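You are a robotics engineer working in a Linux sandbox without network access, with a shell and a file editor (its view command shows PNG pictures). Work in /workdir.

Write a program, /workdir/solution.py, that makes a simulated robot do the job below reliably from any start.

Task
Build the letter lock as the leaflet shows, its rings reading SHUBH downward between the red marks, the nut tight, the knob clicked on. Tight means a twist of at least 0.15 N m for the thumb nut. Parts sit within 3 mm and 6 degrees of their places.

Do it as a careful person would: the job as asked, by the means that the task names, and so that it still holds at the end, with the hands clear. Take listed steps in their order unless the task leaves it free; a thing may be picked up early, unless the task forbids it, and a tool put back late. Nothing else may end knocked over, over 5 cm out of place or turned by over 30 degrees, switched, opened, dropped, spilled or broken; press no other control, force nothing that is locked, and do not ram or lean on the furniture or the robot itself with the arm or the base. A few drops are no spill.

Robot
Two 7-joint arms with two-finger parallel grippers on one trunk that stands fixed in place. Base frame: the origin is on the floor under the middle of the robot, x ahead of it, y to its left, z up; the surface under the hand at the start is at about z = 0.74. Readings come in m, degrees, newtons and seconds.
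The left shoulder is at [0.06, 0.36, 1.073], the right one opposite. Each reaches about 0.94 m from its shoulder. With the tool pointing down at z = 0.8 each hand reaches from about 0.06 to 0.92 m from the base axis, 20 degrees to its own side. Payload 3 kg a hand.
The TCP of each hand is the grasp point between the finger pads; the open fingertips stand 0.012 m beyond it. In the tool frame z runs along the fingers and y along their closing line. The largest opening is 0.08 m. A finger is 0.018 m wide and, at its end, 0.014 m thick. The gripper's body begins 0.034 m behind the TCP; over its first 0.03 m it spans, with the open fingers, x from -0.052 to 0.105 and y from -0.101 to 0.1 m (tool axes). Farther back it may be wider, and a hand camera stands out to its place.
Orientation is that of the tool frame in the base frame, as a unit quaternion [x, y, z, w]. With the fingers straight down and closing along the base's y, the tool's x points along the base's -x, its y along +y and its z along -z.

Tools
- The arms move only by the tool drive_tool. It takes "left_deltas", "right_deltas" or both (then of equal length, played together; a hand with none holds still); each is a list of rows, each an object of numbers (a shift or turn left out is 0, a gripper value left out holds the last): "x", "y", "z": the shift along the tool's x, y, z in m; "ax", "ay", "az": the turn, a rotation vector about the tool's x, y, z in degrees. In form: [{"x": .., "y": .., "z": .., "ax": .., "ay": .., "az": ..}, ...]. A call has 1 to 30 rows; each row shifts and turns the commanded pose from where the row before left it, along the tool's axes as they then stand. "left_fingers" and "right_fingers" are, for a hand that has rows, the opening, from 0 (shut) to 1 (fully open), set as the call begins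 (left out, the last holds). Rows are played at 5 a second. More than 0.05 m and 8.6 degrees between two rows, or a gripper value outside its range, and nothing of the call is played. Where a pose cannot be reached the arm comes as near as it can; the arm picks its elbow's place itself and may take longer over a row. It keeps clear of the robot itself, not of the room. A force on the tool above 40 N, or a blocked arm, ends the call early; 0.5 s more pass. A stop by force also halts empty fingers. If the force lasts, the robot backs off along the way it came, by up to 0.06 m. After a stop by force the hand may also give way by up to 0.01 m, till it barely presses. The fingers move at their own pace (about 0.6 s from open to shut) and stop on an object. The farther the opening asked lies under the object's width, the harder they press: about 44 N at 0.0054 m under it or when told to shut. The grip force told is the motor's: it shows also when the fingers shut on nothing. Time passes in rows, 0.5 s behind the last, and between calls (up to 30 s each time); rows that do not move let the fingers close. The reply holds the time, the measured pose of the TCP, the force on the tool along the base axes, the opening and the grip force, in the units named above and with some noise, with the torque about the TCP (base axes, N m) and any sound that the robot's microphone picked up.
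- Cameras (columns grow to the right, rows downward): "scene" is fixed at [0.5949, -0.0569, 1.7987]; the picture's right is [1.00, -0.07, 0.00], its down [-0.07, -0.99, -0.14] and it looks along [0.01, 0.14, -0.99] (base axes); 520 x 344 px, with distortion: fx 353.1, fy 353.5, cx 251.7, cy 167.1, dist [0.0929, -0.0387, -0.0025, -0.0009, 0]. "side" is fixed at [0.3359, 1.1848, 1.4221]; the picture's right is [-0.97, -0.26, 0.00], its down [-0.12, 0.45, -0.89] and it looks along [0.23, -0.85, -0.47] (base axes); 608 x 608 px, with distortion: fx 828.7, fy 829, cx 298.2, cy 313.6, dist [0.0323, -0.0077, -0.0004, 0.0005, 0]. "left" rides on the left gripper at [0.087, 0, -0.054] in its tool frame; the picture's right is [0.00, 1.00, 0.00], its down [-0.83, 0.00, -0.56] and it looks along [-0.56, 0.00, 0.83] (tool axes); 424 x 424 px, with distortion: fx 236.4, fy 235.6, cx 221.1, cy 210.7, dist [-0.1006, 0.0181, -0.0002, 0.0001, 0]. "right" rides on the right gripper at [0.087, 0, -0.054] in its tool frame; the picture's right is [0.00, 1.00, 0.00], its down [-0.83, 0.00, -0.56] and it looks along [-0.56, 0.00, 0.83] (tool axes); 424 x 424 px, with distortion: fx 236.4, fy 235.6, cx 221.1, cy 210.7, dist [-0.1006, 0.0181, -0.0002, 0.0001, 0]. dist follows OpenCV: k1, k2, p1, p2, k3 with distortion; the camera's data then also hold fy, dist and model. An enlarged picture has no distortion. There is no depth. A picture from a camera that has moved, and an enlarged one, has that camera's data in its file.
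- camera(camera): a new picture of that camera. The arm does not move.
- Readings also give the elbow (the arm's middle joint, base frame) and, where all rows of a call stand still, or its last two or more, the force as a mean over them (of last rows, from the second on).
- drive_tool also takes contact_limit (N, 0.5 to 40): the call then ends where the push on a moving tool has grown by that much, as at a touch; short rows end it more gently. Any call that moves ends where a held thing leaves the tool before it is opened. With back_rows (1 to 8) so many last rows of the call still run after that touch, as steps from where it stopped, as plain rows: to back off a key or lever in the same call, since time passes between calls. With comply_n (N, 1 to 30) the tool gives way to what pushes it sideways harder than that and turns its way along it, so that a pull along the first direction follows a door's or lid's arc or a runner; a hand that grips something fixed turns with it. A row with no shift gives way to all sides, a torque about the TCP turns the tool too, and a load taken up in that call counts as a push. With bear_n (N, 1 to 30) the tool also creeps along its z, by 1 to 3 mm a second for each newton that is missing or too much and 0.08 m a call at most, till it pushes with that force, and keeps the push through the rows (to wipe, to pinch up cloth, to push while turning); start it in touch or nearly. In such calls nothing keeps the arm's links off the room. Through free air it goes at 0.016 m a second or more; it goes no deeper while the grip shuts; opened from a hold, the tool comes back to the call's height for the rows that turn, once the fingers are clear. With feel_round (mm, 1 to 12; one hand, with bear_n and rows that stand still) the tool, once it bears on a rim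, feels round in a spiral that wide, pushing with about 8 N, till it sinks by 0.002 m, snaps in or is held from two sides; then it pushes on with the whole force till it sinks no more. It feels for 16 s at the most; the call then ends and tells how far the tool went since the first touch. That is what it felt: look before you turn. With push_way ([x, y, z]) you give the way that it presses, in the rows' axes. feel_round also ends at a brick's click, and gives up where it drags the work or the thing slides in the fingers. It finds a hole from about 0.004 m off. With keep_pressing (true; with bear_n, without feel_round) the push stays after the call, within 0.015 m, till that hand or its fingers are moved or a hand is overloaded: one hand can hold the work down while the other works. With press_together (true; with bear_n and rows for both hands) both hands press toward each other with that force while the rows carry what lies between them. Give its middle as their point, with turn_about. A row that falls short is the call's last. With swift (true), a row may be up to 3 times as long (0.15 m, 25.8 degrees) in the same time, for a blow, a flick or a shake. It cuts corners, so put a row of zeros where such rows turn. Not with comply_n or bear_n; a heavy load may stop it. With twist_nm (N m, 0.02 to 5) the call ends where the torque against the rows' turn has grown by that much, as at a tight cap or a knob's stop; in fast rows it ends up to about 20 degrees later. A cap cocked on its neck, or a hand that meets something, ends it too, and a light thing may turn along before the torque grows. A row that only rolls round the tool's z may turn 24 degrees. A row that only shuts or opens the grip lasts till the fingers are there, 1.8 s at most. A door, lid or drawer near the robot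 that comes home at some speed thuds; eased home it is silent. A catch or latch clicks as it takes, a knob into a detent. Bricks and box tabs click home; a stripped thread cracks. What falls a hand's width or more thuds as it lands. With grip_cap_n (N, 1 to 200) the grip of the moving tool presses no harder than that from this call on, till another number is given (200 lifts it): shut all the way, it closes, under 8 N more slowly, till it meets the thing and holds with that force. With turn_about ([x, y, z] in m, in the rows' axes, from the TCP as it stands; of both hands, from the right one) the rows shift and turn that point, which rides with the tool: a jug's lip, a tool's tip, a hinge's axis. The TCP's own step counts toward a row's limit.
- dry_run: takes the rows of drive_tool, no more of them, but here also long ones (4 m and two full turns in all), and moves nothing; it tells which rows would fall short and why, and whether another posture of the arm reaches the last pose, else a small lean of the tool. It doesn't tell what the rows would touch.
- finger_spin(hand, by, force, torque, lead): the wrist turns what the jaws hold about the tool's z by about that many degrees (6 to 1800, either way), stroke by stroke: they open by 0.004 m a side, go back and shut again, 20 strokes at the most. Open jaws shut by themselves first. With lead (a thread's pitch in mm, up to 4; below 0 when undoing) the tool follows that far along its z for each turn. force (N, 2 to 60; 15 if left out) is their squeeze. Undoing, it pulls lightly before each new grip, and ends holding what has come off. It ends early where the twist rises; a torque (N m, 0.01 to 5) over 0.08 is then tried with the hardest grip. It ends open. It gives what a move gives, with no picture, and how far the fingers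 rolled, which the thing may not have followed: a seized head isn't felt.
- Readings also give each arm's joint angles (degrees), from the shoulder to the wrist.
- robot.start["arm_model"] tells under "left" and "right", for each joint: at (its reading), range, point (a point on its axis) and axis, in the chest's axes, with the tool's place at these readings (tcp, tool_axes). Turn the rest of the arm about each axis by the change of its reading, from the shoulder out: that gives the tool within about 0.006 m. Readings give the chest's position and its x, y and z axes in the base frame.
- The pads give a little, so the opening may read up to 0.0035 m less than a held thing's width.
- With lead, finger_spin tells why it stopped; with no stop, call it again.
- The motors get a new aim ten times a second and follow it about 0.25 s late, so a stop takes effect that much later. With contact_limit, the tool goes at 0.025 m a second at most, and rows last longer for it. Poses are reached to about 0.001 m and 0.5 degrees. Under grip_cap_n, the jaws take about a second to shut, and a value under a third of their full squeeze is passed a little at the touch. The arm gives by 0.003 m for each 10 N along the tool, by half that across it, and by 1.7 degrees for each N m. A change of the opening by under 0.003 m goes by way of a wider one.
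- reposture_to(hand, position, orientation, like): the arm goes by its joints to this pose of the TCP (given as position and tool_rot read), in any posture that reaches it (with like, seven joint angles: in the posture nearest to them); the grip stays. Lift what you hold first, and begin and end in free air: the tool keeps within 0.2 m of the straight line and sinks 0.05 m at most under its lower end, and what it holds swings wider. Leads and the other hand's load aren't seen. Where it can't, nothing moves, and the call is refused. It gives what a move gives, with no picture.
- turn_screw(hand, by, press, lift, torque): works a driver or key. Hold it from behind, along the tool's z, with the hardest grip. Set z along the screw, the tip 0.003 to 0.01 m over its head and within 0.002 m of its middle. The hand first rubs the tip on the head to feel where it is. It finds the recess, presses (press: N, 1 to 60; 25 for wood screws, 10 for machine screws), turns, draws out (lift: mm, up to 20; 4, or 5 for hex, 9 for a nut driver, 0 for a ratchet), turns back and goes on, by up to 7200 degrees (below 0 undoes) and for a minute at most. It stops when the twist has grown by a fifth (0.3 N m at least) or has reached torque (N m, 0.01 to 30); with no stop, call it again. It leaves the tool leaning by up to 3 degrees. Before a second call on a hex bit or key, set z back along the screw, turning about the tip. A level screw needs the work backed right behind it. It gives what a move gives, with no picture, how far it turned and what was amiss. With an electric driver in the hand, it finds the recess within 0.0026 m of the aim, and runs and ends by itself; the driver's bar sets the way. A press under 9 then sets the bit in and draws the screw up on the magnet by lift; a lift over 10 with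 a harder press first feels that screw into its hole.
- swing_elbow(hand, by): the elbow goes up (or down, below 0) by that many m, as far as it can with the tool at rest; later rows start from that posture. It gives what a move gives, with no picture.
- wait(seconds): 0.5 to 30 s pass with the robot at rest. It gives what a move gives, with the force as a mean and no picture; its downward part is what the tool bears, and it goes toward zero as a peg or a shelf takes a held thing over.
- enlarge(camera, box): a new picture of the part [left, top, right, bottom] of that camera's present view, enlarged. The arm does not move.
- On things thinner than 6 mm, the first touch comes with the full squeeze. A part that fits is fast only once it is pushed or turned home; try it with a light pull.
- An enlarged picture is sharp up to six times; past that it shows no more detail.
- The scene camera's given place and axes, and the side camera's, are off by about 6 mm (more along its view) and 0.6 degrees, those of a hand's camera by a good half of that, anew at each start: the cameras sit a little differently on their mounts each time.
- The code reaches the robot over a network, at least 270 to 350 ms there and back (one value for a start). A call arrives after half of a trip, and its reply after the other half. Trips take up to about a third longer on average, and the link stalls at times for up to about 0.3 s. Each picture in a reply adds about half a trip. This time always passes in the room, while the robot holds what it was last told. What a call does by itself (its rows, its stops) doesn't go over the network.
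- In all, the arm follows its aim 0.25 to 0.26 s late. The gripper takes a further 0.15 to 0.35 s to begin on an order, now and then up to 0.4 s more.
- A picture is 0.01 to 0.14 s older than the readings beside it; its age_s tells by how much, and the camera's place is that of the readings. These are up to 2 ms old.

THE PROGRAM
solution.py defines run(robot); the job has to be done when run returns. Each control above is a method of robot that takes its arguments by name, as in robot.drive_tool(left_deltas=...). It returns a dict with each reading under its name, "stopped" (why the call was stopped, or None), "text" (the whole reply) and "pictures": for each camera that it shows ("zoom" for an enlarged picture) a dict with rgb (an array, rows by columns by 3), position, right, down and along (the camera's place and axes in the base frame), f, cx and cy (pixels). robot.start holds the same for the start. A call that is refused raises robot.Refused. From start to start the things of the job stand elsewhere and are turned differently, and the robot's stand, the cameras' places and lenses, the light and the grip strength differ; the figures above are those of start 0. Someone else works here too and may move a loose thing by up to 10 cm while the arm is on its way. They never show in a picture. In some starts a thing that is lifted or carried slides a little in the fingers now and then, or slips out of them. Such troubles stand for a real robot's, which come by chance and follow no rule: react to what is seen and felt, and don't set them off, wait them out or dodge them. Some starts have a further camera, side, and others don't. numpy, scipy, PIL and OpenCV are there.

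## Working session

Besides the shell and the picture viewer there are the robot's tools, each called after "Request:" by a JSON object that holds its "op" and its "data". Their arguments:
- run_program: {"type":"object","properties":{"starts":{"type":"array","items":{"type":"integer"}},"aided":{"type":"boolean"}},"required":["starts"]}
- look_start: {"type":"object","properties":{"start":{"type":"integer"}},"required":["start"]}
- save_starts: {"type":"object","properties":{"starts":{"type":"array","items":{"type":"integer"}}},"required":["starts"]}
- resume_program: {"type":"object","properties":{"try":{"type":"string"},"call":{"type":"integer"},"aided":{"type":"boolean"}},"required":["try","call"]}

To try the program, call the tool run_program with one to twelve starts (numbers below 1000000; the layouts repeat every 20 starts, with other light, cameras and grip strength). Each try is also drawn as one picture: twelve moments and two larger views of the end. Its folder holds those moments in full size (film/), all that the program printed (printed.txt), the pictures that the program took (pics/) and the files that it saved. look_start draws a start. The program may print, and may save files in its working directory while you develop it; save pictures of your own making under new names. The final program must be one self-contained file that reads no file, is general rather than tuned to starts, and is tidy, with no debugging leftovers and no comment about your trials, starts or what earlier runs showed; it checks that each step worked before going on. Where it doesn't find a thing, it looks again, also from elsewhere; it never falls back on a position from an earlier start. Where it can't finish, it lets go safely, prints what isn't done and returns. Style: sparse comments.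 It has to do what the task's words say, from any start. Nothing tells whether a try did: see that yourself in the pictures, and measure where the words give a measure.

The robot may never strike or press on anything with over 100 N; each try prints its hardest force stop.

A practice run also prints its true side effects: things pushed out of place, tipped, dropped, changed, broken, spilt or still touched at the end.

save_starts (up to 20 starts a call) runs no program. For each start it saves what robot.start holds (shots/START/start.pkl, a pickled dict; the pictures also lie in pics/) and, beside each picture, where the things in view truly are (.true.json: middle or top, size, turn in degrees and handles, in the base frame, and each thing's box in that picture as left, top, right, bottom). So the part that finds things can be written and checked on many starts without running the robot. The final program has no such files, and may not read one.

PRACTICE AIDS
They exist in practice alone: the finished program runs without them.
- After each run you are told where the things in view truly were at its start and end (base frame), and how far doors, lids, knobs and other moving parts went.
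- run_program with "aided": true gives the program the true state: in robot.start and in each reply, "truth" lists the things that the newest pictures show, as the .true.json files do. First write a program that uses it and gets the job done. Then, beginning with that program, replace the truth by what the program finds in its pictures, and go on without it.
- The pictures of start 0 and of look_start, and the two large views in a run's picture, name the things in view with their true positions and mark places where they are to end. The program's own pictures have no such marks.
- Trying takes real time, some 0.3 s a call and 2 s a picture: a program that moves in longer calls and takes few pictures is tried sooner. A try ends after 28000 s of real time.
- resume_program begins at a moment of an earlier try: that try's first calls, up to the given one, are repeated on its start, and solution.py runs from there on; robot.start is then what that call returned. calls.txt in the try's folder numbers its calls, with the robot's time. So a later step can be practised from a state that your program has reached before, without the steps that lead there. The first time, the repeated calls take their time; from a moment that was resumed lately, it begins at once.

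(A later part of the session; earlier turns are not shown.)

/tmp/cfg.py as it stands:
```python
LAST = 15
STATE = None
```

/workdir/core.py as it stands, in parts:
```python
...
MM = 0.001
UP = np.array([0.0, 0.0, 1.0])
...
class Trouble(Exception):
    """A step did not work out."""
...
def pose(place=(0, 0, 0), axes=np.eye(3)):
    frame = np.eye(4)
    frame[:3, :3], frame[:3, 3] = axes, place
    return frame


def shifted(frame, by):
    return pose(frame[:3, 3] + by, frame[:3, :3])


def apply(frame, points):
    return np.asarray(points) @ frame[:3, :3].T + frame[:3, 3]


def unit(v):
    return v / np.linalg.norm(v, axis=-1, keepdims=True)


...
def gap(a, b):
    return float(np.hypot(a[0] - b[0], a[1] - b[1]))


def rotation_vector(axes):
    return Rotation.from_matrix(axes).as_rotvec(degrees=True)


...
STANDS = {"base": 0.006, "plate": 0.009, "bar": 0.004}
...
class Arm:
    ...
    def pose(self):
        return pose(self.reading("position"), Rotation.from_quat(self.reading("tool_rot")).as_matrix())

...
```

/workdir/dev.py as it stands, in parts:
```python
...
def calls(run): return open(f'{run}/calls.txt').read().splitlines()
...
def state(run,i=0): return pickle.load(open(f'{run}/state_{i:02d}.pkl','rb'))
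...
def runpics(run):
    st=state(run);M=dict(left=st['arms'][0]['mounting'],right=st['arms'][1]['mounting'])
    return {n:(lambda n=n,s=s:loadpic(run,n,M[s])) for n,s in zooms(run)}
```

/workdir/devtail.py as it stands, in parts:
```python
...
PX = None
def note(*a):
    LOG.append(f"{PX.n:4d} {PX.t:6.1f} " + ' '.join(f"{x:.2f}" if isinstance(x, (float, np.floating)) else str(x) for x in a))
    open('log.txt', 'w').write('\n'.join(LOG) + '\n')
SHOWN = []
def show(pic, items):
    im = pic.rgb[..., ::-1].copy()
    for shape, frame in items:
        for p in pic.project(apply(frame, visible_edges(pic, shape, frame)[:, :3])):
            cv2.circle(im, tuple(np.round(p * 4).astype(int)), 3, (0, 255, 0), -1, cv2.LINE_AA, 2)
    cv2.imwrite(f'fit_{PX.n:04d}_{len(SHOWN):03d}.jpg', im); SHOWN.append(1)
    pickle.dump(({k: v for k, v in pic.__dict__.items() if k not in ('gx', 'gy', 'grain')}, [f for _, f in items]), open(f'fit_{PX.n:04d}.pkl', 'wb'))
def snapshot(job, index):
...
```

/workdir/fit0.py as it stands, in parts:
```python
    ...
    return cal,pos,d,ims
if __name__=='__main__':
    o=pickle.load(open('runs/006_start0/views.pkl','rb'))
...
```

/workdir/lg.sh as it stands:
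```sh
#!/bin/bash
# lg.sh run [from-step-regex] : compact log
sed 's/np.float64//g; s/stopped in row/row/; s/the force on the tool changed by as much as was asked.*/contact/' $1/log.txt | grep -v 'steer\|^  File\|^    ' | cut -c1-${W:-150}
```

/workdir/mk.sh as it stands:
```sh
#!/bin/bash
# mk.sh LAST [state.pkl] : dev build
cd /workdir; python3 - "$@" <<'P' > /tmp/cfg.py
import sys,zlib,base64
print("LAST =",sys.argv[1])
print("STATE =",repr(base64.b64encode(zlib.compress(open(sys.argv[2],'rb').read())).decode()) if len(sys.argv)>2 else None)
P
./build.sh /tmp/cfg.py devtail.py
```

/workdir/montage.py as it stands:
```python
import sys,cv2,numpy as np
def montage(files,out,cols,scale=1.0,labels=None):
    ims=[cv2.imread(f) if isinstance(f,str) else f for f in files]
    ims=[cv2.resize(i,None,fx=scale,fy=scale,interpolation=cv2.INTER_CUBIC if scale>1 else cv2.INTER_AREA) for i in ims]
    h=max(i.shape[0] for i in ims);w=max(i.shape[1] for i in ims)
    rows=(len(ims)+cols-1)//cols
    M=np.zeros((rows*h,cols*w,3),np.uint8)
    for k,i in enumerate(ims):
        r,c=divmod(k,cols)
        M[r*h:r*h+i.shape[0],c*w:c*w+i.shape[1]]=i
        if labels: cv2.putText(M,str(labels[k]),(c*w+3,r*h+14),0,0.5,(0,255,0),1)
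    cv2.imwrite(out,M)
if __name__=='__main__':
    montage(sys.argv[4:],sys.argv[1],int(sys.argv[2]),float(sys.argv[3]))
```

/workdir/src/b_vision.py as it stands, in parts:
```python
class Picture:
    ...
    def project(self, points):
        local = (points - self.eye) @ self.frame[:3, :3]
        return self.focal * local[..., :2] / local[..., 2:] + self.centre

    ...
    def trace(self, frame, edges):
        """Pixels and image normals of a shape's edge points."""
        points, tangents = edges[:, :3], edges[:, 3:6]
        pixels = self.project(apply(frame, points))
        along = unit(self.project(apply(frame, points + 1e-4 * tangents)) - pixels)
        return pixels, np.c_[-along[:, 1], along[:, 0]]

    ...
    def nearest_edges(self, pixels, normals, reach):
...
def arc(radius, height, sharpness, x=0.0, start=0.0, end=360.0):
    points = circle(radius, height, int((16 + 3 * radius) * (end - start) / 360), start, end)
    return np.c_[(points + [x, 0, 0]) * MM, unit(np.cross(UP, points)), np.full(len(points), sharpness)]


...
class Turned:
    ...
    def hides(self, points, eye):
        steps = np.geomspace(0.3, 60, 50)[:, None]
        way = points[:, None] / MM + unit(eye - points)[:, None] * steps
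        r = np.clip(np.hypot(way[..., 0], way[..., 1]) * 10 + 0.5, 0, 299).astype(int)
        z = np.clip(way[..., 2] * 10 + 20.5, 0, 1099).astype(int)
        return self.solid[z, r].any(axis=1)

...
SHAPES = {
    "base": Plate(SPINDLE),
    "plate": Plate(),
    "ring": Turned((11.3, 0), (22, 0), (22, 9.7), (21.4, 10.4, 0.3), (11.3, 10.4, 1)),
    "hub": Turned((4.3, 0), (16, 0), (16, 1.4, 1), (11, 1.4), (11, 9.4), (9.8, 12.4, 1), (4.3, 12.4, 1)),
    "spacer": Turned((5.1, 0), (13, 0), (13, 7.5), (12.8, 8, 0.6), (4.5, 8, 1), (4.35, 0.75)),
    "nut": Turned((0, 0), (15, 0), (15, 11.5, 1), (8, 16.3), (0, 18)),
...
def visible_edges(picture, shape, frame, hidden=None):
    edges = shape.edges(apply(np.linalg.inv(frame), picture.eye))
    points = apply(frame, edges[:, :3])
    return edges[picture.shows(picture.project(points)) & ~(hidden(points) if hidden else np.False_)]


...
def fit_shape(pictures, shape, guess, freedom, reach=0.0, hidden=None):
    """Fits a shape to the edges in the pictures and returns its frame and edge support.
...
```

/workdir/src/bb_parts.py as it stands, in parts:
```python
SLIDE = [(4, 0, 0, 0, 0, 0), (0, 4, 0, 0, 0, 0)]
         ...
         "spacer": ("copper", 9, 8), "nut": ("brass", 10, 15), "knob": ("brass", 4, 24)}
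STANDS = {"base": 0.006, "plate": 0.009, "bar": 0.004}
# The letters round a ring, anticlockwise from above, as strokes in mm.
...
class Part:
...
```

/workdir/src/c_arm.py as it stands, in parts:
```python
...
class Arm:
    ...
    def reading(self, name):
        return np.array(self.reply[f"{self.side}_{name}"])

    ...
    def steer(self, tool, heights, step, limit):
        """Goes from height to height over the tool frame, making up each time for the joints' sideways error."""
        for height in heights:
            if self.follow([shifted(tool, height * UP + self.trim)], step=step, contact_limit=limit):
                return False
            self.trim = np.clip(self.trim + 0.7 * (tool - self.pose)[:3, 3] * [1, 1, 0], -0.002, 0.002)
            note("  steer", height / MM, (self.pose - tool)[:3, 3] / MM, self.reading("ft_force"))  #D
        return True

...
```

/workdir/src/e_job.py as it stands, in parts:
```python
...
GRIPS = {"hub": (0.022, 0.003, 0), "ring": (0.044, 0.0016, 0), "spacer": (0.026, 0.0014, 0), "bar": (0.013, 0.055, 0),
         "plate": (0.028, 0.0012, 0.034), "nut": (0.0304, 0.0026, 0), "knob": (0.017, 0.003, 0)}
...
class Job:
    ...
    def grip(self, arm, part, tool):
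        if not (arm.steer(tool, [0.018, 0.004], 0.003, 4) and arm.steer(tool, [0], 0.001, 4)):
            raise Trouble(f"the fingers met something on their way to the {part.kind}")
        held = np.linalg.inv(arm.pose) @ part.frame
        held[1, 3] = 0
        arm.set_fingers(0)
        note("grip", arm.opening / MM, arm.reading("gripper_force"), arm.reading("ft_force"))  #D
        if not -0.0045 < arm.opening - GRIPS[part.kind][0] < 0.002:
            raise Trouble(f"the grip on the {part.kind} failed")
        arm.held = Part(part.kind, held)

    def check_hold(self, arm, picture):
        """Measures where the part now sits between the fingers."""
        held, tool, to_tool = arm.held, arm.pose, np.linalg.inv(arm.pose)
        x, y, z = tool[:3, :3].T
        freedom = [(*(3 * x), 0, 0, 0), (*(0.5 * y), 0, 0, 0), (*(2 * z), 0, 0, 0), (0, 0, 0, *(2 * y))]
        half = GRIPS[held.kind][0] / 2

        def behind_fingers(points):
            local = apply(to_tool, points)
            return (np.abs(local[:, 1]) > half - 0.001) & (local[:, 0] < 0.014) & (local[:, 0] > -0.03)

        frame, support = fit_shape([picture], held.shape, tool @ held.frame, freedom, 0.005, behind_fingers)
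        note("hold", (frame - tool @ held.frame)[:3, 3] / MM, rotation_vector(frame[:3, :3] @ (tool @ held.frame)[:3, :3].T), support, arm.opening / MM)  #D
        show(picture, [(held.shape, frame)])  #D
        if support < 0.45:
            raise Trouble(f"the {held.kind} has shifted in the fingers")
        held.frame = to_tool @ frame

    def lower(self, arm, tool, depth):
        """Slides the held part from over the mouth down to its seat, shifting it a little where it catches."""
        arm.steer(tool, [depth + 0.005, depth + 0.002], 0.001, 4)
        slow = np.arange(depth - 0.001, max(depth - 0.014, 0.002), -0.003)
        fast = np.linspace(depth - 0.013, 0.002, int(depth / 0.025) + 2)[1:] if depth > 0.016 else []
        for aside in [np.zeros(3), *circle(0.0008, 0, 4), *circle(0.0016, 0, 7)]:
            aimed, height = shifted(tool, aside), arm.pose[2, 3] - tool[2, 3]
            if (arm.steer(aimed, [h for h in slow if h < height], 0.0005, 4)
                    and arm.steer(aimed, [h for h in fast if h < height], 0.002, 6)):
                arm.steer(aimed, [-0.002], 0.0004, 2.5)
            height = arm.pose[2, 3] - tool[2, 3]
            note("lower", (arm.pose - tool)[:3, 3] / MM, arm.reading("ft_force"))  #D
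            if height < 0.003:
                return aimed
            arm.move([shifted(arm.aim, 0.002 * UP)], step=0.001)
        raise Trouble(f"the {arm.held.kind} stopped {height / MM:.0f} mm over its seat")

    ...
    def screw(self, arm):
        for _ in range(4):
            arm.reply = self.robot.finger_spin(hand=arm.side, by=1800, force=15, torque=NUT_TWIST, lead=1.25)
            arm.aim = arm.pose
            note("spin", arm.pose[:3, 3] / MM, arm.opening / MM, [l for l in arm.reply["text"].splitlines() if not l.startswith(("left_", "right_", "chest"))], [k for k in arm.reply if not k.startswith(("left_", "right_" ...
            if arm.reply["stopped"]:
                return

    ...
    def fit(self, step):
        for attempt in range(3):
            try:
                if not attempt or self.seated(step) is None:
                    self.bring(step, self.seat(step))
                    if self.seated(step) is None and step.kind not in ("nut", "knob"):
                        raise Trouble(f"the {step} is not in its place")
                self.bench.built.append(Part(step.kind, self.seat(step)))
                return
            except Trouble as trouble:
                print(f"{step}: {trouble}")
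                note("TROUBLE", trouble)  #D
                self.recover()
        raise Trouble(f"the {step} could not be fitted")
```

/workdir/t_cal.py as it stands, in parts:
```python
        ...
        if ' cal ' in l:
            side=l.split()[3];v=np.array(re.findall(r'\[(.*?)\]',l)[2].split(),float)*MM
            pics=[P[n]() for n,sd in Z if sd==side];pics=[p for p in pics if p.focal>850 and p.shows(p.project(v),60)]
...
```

View /workdir/v/a.png

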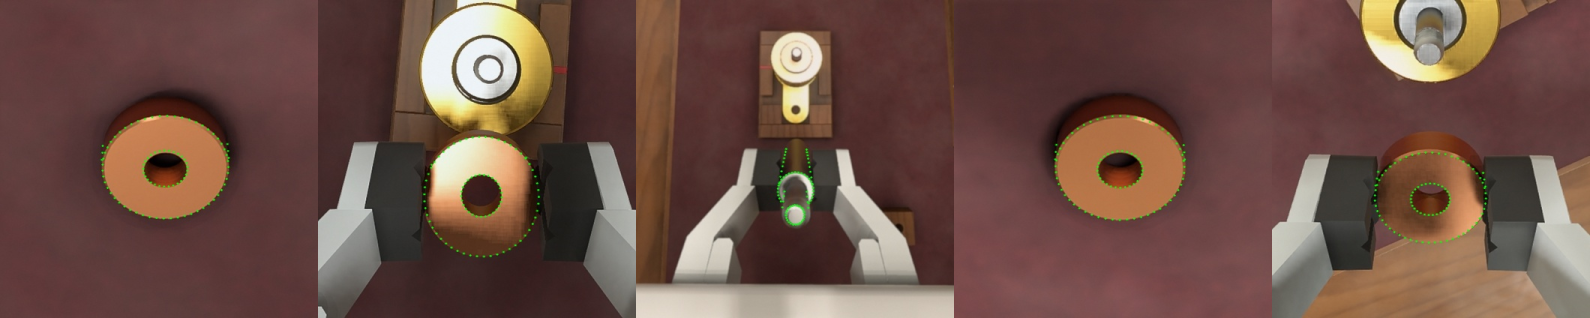

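```bash
cd /workdir
cat > t_dims.py <<'E'
from dev import *
class Circ:
    def __init__(s,r,shape,z): s.r=r;s.shape=shape;s.z=z
    def edges(s,eye):
        e=arc(s.r,0,1);e=np.vstack([e,e]);return e[~s.shape.hides(e[:,:3]+s.z*MM*UP,eye+s.z*MM*UP)]
def fitcirc(pics,c,frame,fz=1):
    x=np.zeros(4)
    for w in (4,3,2):
        S=[]
        for p in pics:
            f=shifted(frame,(x[:3]+c.z*UP)*MM);e=visible_edges(p,c,f);e2=e.copy();e2[:,:3]*=1+x[3]/c.r
            px,n=p.trace(f,e2);S.append((p,e[:,:3],n,*p.nearest_edges(px,n,w)))
        def m(t): return np.concatenate([((p.project(apply(shifted(frame,(t[:3]+c.z*UP)*MM),e*(1+t[3]/c.r)))-fo)*n).sum(1)*wt for p,e,n,fo,wt in S]+[[t[2]*(1-fz)*1e3]])
        x=least_squares(m,x,loss='soft_l1').x
    return np.r_[x[:2],frame[2,3]/MM+c.z+x[2]-758.4,c.r+x[3]]
def pics_at(run,calls_):
    ns=[int(l.split()[0]) for l in calls(run) if 'enlarge' in l];P=runpics(run);K=list(P)
    return [P[K[ns.index(c)]]() for c in calls_]
if __name__=='__main__':
  import re
  for run in sys.argv[2:]:
    L=open(run+'/log.txt').read().splitlines()
    for i,l in enumerate(L):
        if f'examine {sys.argv[1]}' in l and ' pick ' in L[i+1]:
            v=np.array(re.findall(r'\[(.*?)\]',l)[0].split(),float)*MM;pics=pics_at(run,[int(l.split()[0]),int(L[i+1].split()[0])]);sh=SHAPES[sys.argv[1]]
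            v[2]=.7584+STANDS.get(sys.argv[1],0)*(v[2]>.7605)
            print(run,[fitcirc(pics,Circ(r,sh,z),pose(v)) for r,z,_ in sh.rims])
E
for k in spacer bar nut; do python3 t_dims.py $k runs/010_start6 runs/010_start12; done; grep '== step 1[0-4]' runs/010_start6/log.txt
```

```text
runs/010_start6 [array([ 0.21,  0.32,  7.14, 13.03]), array([0.19, 0.31, 7.83, 4.35])]
runs/010_start12 [array([-0.32,  0.13,  7.08, 12.86]), array([-0.38, -0.1 ,  7.68,  4.32])]
runs/010_start6 [array([-0.25,  0.04, 81.84,  6.46]), array([ -0.35,   0.62, 100.8 ,   2.58])]
runs/010_start12 [array([ 0.25, -0.18, 81.59,  6.31]), array([  0.38,  -0.04, 100.87,   2.73])]
runs/010_start6 [array([ 0.93,  0.28, 10.27, 15.15])]
runs/010_start12 [array([ 0.15, -0.15, 11.58, 15.02])]
runs/010_start12 [array([-0.11,  0.11, 10.66, 15.06])]
runs/010_start12 [array([-0.23,  0.32, 11.59, 14.95])]
 392  933.3 == step 10 spacer call 392
 429 1012.9 == step 11 bar call 429
 469 1099.2 == step 12 plate call 469
 508 1179.2 == step 13 nut call 508
```

```bash
cd /workdir && python3 - <<'E'
p='src/b_vision.py';s=open(p).read()
s=s.replace("(13, 7.5), (12.8, 8, 0.6), (4.5, 8, 1), (4.35, 0.75))","(12.9, 7.5, 0.4), (12.4, 8), (4.35, 8, 1), (4.35, 0.75))")
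open(p,'w').write(s)
p='src/bb_parts.py';s=open(p).read()
s=s.replace('"plate": 0.009, "bar": 0.004}','"plate": 0.0085, "bar": 0.0048}')
open(p,'w').write(s)
p='src/c_arm.py';s=open(p).read()
s=s.replace('''making up each time for the joints' sideways error."""''','''making up each time for the joints' error."""''')
s=s.replace("self.trim = np.clip(self.trim + 0.7 * (tool - self.pose)[:3, 3] * [1, 1, 0], -0.002, 0.002)","self.trim = np.clip(self.trim + 0.7 * ((tool - self.pose)[:3, 3] + height * UP), -0.003, 0.003)")
s=s.replace('''self.reading("ft_force"))  #D''','''self.reading("ft_force"), self.trim / MM, self.reading("joint angles").round())  #D''')
open(p,'w').write(s)
p='src/e_job.py';s=open(p).read()
a=s.index('    def check_hold(');b=s.index('    def lower(')
s=s[:a]+'''    def check_hold(self, arm, picture):
        """Measures where the part now sits between the fingers."""
        held, tool, to_tool = arm.held, arm.pose, np.linalg.inv(arm.pose)
        half, expected = GRIPS[held.kind][0] / 2, tool @ held.frame

        def behind_hand(points):
            x, y, z = apply(to_tool, points).T
            return (np.abs(y) > half - 0.001) & (np.abs(x + 0.008) < 0.022) | (z < -0.026 - 0.39 * x)

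        frame, support = fit_shape([picture], held.shape, expected, SLIDE, 0.002, behind_hand)
        note("hold", (frame - expected)[:3, 3] / MM, support, arm.opening / MM, truth_of(Part(held.kind, expected), tool))  #D
        show(picture, [(held.shape, frame)])  #D
        if support < 0.35 or gap(frame[:3, 3], expected[:3, 3]) > 0.002:
            x, y, z = tool[:3, :3].T
            freedom = [(*(3 * x), 0, 0, 0), (*(0.5 * y), 0, 0, 0), (*(2 * z), 0, 0, 0), (0, 0, 0, *(2 * y))]
            frame, support = fit_shape([picture], held.shape, expected, freedom, 0.008, behind_hand)
            note("SLID", (frame - expected)[:3, 3] / MM, rotation_vector(frame[:3, :3] @ expected[:3, :3].T), support)  #D
            show(picture, [(held.shape, frame)])  #D
            if support < 0.4:
                raise Trouble(f"the {held.kind} has shifted in the fingers")
        held.frame = to_tool @ frame

'''+s[b:]
s=s.replace("if height < 0.003:","if height < 0.004:")
s=s.replace('''        if not (arm.steer(tool, [0.018, 0.004], 0.003, 4) and arm.steer(tool, [0], 0.001, 4)):
            raise''','''        if not (arm.steer(tool, [0.02, 0.006], 0.003, 4) and arm.steer(tool, [0.002, 0], 0.0007, 4)):
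            raise''')
s=s.replace('''        for _ in range(4):
            arm.reply = self.robot.finger_spin(hand=arm.side, by=1800,''','''        for _ in range(8):
            arm.reply = self.robot.finger_spin(hand=arm.side, by=600,''')
s=s.replace("for attempt in range(3):","for attempt in range(6):")
open(p,'w').write(s)
s=open('devtail.py').read()
s=s.replace("SHOWN = []",'''SHOWN = []
NAMES={'steel hub':'hub','letter ring':'ring','copper spacer':'spacer','shackle bar':'bar','end plate':'plate','thumb nut':'nut','bar knob':'knob','lock spindle':'base'}
def truth_of(part, tool):
    T = [t for t in PX.last.get('truth') or [] if NAMES.get(t['name']) == part.kind]
    if not T: return ''
    t = min(T, key=lambda t: np.linalg.norm(t['centre'] - part.middle))
    f = unit(tool[:3, 0] * [1, 1, 0]); d = (t['centre'] - part.middle) / MM
    return f"TRUE fwd {d @ f:.1f} side {d @ tool[:3, 1]:.1f} up {d[2]:.1f} tilt {t['tilt']}"''')
open('devtail.py','w').write(s)
E
./mk.sh 15 runs/010_start6/state_13.pkl
```

```text
1225 solution.py
```

Request:
{"op": "resume_program", "data": {"try": "010_start6", "call": 508, "aided": true}}

```text
start 6: the program ran to its end; ended at 1473 s after 63 calls; force stops 0; side effects: none; picture: runs/011_start6/film.png
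truly, at the start (base frame, m): steel hub middle [0.624, 0.113, 0.764], turned -90.0 degrees; letter ring middle [0.624, -0.137, 0.763], turned -20.0 degrees; steel hub middle [0.624, 0.181, 0.764], turned -90.0 degrees; letter ring middle [0.624, -0.215, 0.763], turned 110.0 degrees; steel hub middle [0.624, 0.249, 0.764], turned -90.0 degrees; letter ring middle [0.624, -0.293, 0.763], turned -130.0 degrees; steel hub middle [0.678, 0.157, 0.764], turned 101.0 degrees; letter ring middle [0.699, -0.176, 0.763], turned 40.0 degrees; steel hub middle [0.694, 0.215, 0.764], turned -90.0 degrees; letter ring middle [0.699, -0.254, 0.763], turned -70.0 degrees; copper spacer middle [0.772, -0.027, 0.762], turned -100.0 degrees; shackle bar middle [0.784, -0.152, 0.811], turned -90.0 degrees; end plate middle [0.784, 0.15, 0.771], turned -90.0 degrees; thumb nut middle [0.784, -0.227, 0.767], turned -90.0 degrees; bar knob middle [0.766, -0.303, 0.771], turned 21.0 degrees; lock spindle middle [0.679, -0.005, 0.812], turned -90.0 degrees
truly, at the end (base frame, m): steel hub middle [0.68, 0.013, 0.778], turned -93.0 degrees; letter ring middle [0.68, 0.013, 0.779], turned -118.0 degrees; steel hub middle [0.679, 0.013, 0.791], turned -91.0 degrees; letter ring middle [0.658, -0.249, 0.763], turned 33.0 degrees; steel hub middle [0.679, 0.013, 0.803], turned -91.0 degrees; letter ring middle [0.624, -0.293, 0.763], turned -130.0 degrees; steel hub middle [0.681, 0.157, 0.764], turned 103.0 degrees; letter ring middle [0.699, -0.176, 0.763], turned 40.0 degrees; steel hub middle [0.694, 0.215, 0.764], turned -90.0 degrees; letter ring middle [0.701, -0.254, 0.763], turned -69.0 degrees; copper spacer middle [0.772, -0.027, 0.762], turned -100.0 degrees; shackle bar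 middle [0.784, -0.152, 0.811], turned -90.0 degrees; end plate middle [0.784, 0.15, 0.771], turned -90.0 degrees; thumb nut middle [0.679, 0.013, 0.859], turned -90.0 degrees; bar knob middle [0.679, -0.034, 0.785], turned 22.0 degrees; lock spindle middle [0.679, -0.005, 0.812], turned -90.0 degrees
571 1472.3
```

```bash
cd /workdir && ./lg.sh runs/011_start6 | cut -c1-420 | tail -60
```

```text
 508    0.0 == step 13 nut call 508
 515 1190.7 examine nut [ 784.4 -227.1  758.8] 0.56
 518 1195.5 pick nut right 40.00 0 [ 0.  -0.4  0.6] 0.52
 523 1205.8 grip 29.10 43.9 [-0.1  0.2  0.5]
 527 1212.5 hold [ 0.6 -0.6  0. ] 0.53 29.10 TRUE fwd -0.6 side 0.4 up -1.1 tilt 0
 527 1212.5 tip [ 0.1 -0.2  0. ] 0.45
   [533 drive_tool] row 5 (right hand): contact
 533 1222.3 lower [-0.2 -0.9  0.2] [-0.7  0.  -2.8]
 534 1265.5 spin [679.7  13.5 870.2] 45.40 ['time_s: 1265.5', 'fingers rolled: 600.0', 'strokes: 5'] ['stopped', 'text', 'time_s', 'fingers rolled', '
 535 1309.3 spin [679.3  14.3 868.8] 45.30 ['time_s: 1309.3', 'fingers rolled: 600.0', 'strokes: 4'] ['stopped', 'text', 'time_s', 'fingers rolled', '
 536 1362.9 spin [679.   12.7 867. ] 45.00 ['time_s: 1362.9', 'fingers rolled: 600.0', 'strokes: 5'] ['stopped', 'text', 'time_s', 'fingers rolled', '
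   [537 finger_spin] the twist at the wrist rose to the torque asked for 
 537 1404.7 spin [679.3  13.7 866.7] 45.70 ['time_s: 1404.7', 'fingers rolled: 362.0', 'strokes: 5', 'stopped: the twist at the wrist rose to the torq
 542 1411.4 seated [1.  0.1 0. ] 0.11
 542 1411.4 == step 14 knob call 542
 546 1422.2 examine knob [ 766.5 -302.9  757.9] 0.76
 549 1429.0 pick knob right -90.00 30 [-0.1  0.1  0.2] 0.82
 554 1439.1 grip 15.60 43.8 [-0.7  0.7 -0.3]
 558 1445.7 hold [ 0.1 -0.1  0. ] 0.61 15.50 TRUE fwd 0.1 side -0.3 up -0.6 tilt 0
 558 1445.7 tip [-2.2 -1.1  0. ] 0.22
 564 1458.0 lower [-0.2 -0.1 -2. ] [ 1.5 -0.3 -0.7]
 565 1461.8 click [ -0.1  -0.7 -15.6] [ 0.3 -0.1 -0.3] ['time_s: 1461.8', "right joints allow a turn about the tool's z of: [40.0, -340.0]"]
 566 1462.8 click [ -0.2  -0.7 -15.6] [ 0.7 -0.1 -0.2] ['time_s: 1462.8', "right joints allow a turn about the tool's z of: [40.0, -340.0]"]
 571 1472.3 seated [-1.9 -2.8  0. ] 0.01
 571 1472.3 == step 15 end call 571
```

```bash
cd /workdir && wc -l src/*.py && cat devtail.py mk.sh build.sh lg.sh
```

```text
   97 src/a_geometry.py
  257 src/b_vision.py
  140 src/bb_parts.py
  186 src/c_arm.py
   97 src/d_bench.py
  386 src/e_job.py
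 1163 total
import pickle, base64, zlib, time, sys
np.set_printoptions(precision=1, suppress=True, linewidth=200)
LOG = []
class Proxy:
    def __init__(s, robot): s.r = robot; s.n = 0; s.start = robot.start; s.Refused = robot.Refused; s.t = 0; s.last = robot.start
    def __getattr__(s, name):
        f = getattr(s.r, name)
        def call(**k):
            s.n += 1; out = f(**k); s.t = out.get('time_s', s.t); s.last = out
            if name == 'enlarge': open('sides.txt', 'a').write(k['camera'] + '\n')
            if out.get('stopped') or 'sound' in out.get('text', ''):
                LOG.append(f"   [{s.n} {name}] {str(out.get('stopped'))[:110]} " + ' '.join(l for l in out['text'].splitlines() if 'sound' in l))
            return out
        return call
PX = None
def note(*a):
    LOG.append(f"{PX.n:4d} {PX.t:6.1f} " + ' '.join(f"{x:.2f}" if isinstance(x, (float, np.floating)) else str(x) for x in a))
    open('log.txt', 'w').write('\n'.join(LOG) + '\n')
SHOWN = []
NAMES={'steel hub':'hub','letter ring':'ring','copper spacer':'spacer','shackle bar':'bar','end plate':'plate','thumb nut':'nut','bar knob':'knob','lock spindle':'base'}
def truth_of(part, tool):
    T = [t for t in PX.last.get('truth') or [] if NAMES.get(t['name']) == part.kind]
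    if not T: return ''
    t = min(T, key=lambda t: np.linalg.norm(t['centre'] - part.middle))
    f = unit(tool[:3, 0] * [1, 1, 0]); d = (t['centre'] - part.middle) / MM
    return f"TRUE fwd {d @ f:.1f} side {d @ tool[:3, 1]:.1f} up {d[2]:.1f} tilt {t['tilt']}"
def show(pic, items):
    im = pic.rgb[..., ::-1].copy()
    for shape, frame in items:
        for p in pic.project(apply(frame, visible_edges(pic, shape, frame)[:, :3])):
            cv2.circle(im, tuple(np.round(p * 4).astype(int)), 3, (0, 255, 0), -1, cv2.LINE_AA, 2)
    cv2.imwrite(f'fit_{PX.n:04d}_{len(SHOWN):03d}.jpg', im); SHOWN.append(1)
    pickle.dump(({k: v for k, v in pic.__dict__.items() if k not in ('gx', 'gy', 'grain')}, [f for _, f in items]), open(f'fit_{PX.n:04d}.pkl', 'wb'))
def snapshot(job, index):
    b = job.bench
    P = lambda parts: [(p.kind, p.frame, p.support) for p in parts]
    st = dict(index=index, n=PX.n, bench={k: v for k, v in b.__dict__.items() if k not in ('base', 'loose', 'built')}, base=P([b.base]), loose=P(b.loose), built=P(b.built),
              arms=[dict(mounting=a.mounting, aim=a.aim, reply={k: v for k, v in a.reply.items() if k.startswith(a.side)}) for a in job.arms],
              start={k: (v if k != 'pictures' else {s: dict(v[s], rgb=np.zeros((424, 424, 0))) for s in ('left', 'right')}) for k, v in PX.start.items() if k in ('arm_model', 'pictures', 'chest position', 'chest axes')})
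    pickle.dump(st, open(f'state_{index:02d}.pkl', 'wb')); note('== step', index, job.steps[index] if index < len(job.steps) else 'end', 'call', PX.n)
def begin(robot):
    global PX
    PX = Proxy(robot)
    if not STATE: return Job(PX), None
    st = pickle.loads(zlib.decompress(base64.b64decode(STATE)))
    PX.start = dict(robot.start, **st['start'], **st['arms'][0]['reply'], **st['arms'][1]['reply']); PX.n = st['n']
    job = Job(PX); b = job.bench; b.__dict__.update(st['bench'])
    b.base = Part(*st['base'][0]); b.loose = [Part(*p) for p in st['loose']]; b.built = [Part(*p) for p in st['built']]
    for a, d in zip(job.arms, st['arms']): a.__dict__.update(d)
    return job, st['index']
def run(robot):
    job, first = begin(robot)
    try:
        if first is None: job.prepare(); first = 0
        for index in range(first, min(LAST, len(job.steps))):
            snapshot(job, index); job.fit(job.steps[index])
        snapshot(job, index + 1)
    except Exception as e:
        import traceback; note(traceback.format_exc()); print(repr(e))
    print(PX.n, PX.t)
#!/bin/bash
# mk.sh LAST [state.pkl] : dev build
cd /workdir; python3 - "$@" <<'P' > /tmp/cfg.py
import sys,zlib,base64
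print("LAST =",sys.argv[1])
print("STATE =",repr(base64.b64encode(zlib.compress(open(sys.argv[2],'rb').read())).decode()) if len(sys.argv)>2 else None)
P
./build.sh /tmp/cfg.py devtail.py
#!/bin/bash
cd /workdir; cat src/*.py > core.py; cat core.py "$@" > solution.py; python3 -c "import solution" && wc -l solution.py
#!/bin/bash
# lg.sh run [from-step-regex] : compact log
sed 's/np.float64//g; s/stopped in row/row/; s/the force on the tool changed by as much as was asked.*/contact/' $1/log.txt | grep -v 'steer\|^  File\|^    ' | cut -c1-${W:-150}
```

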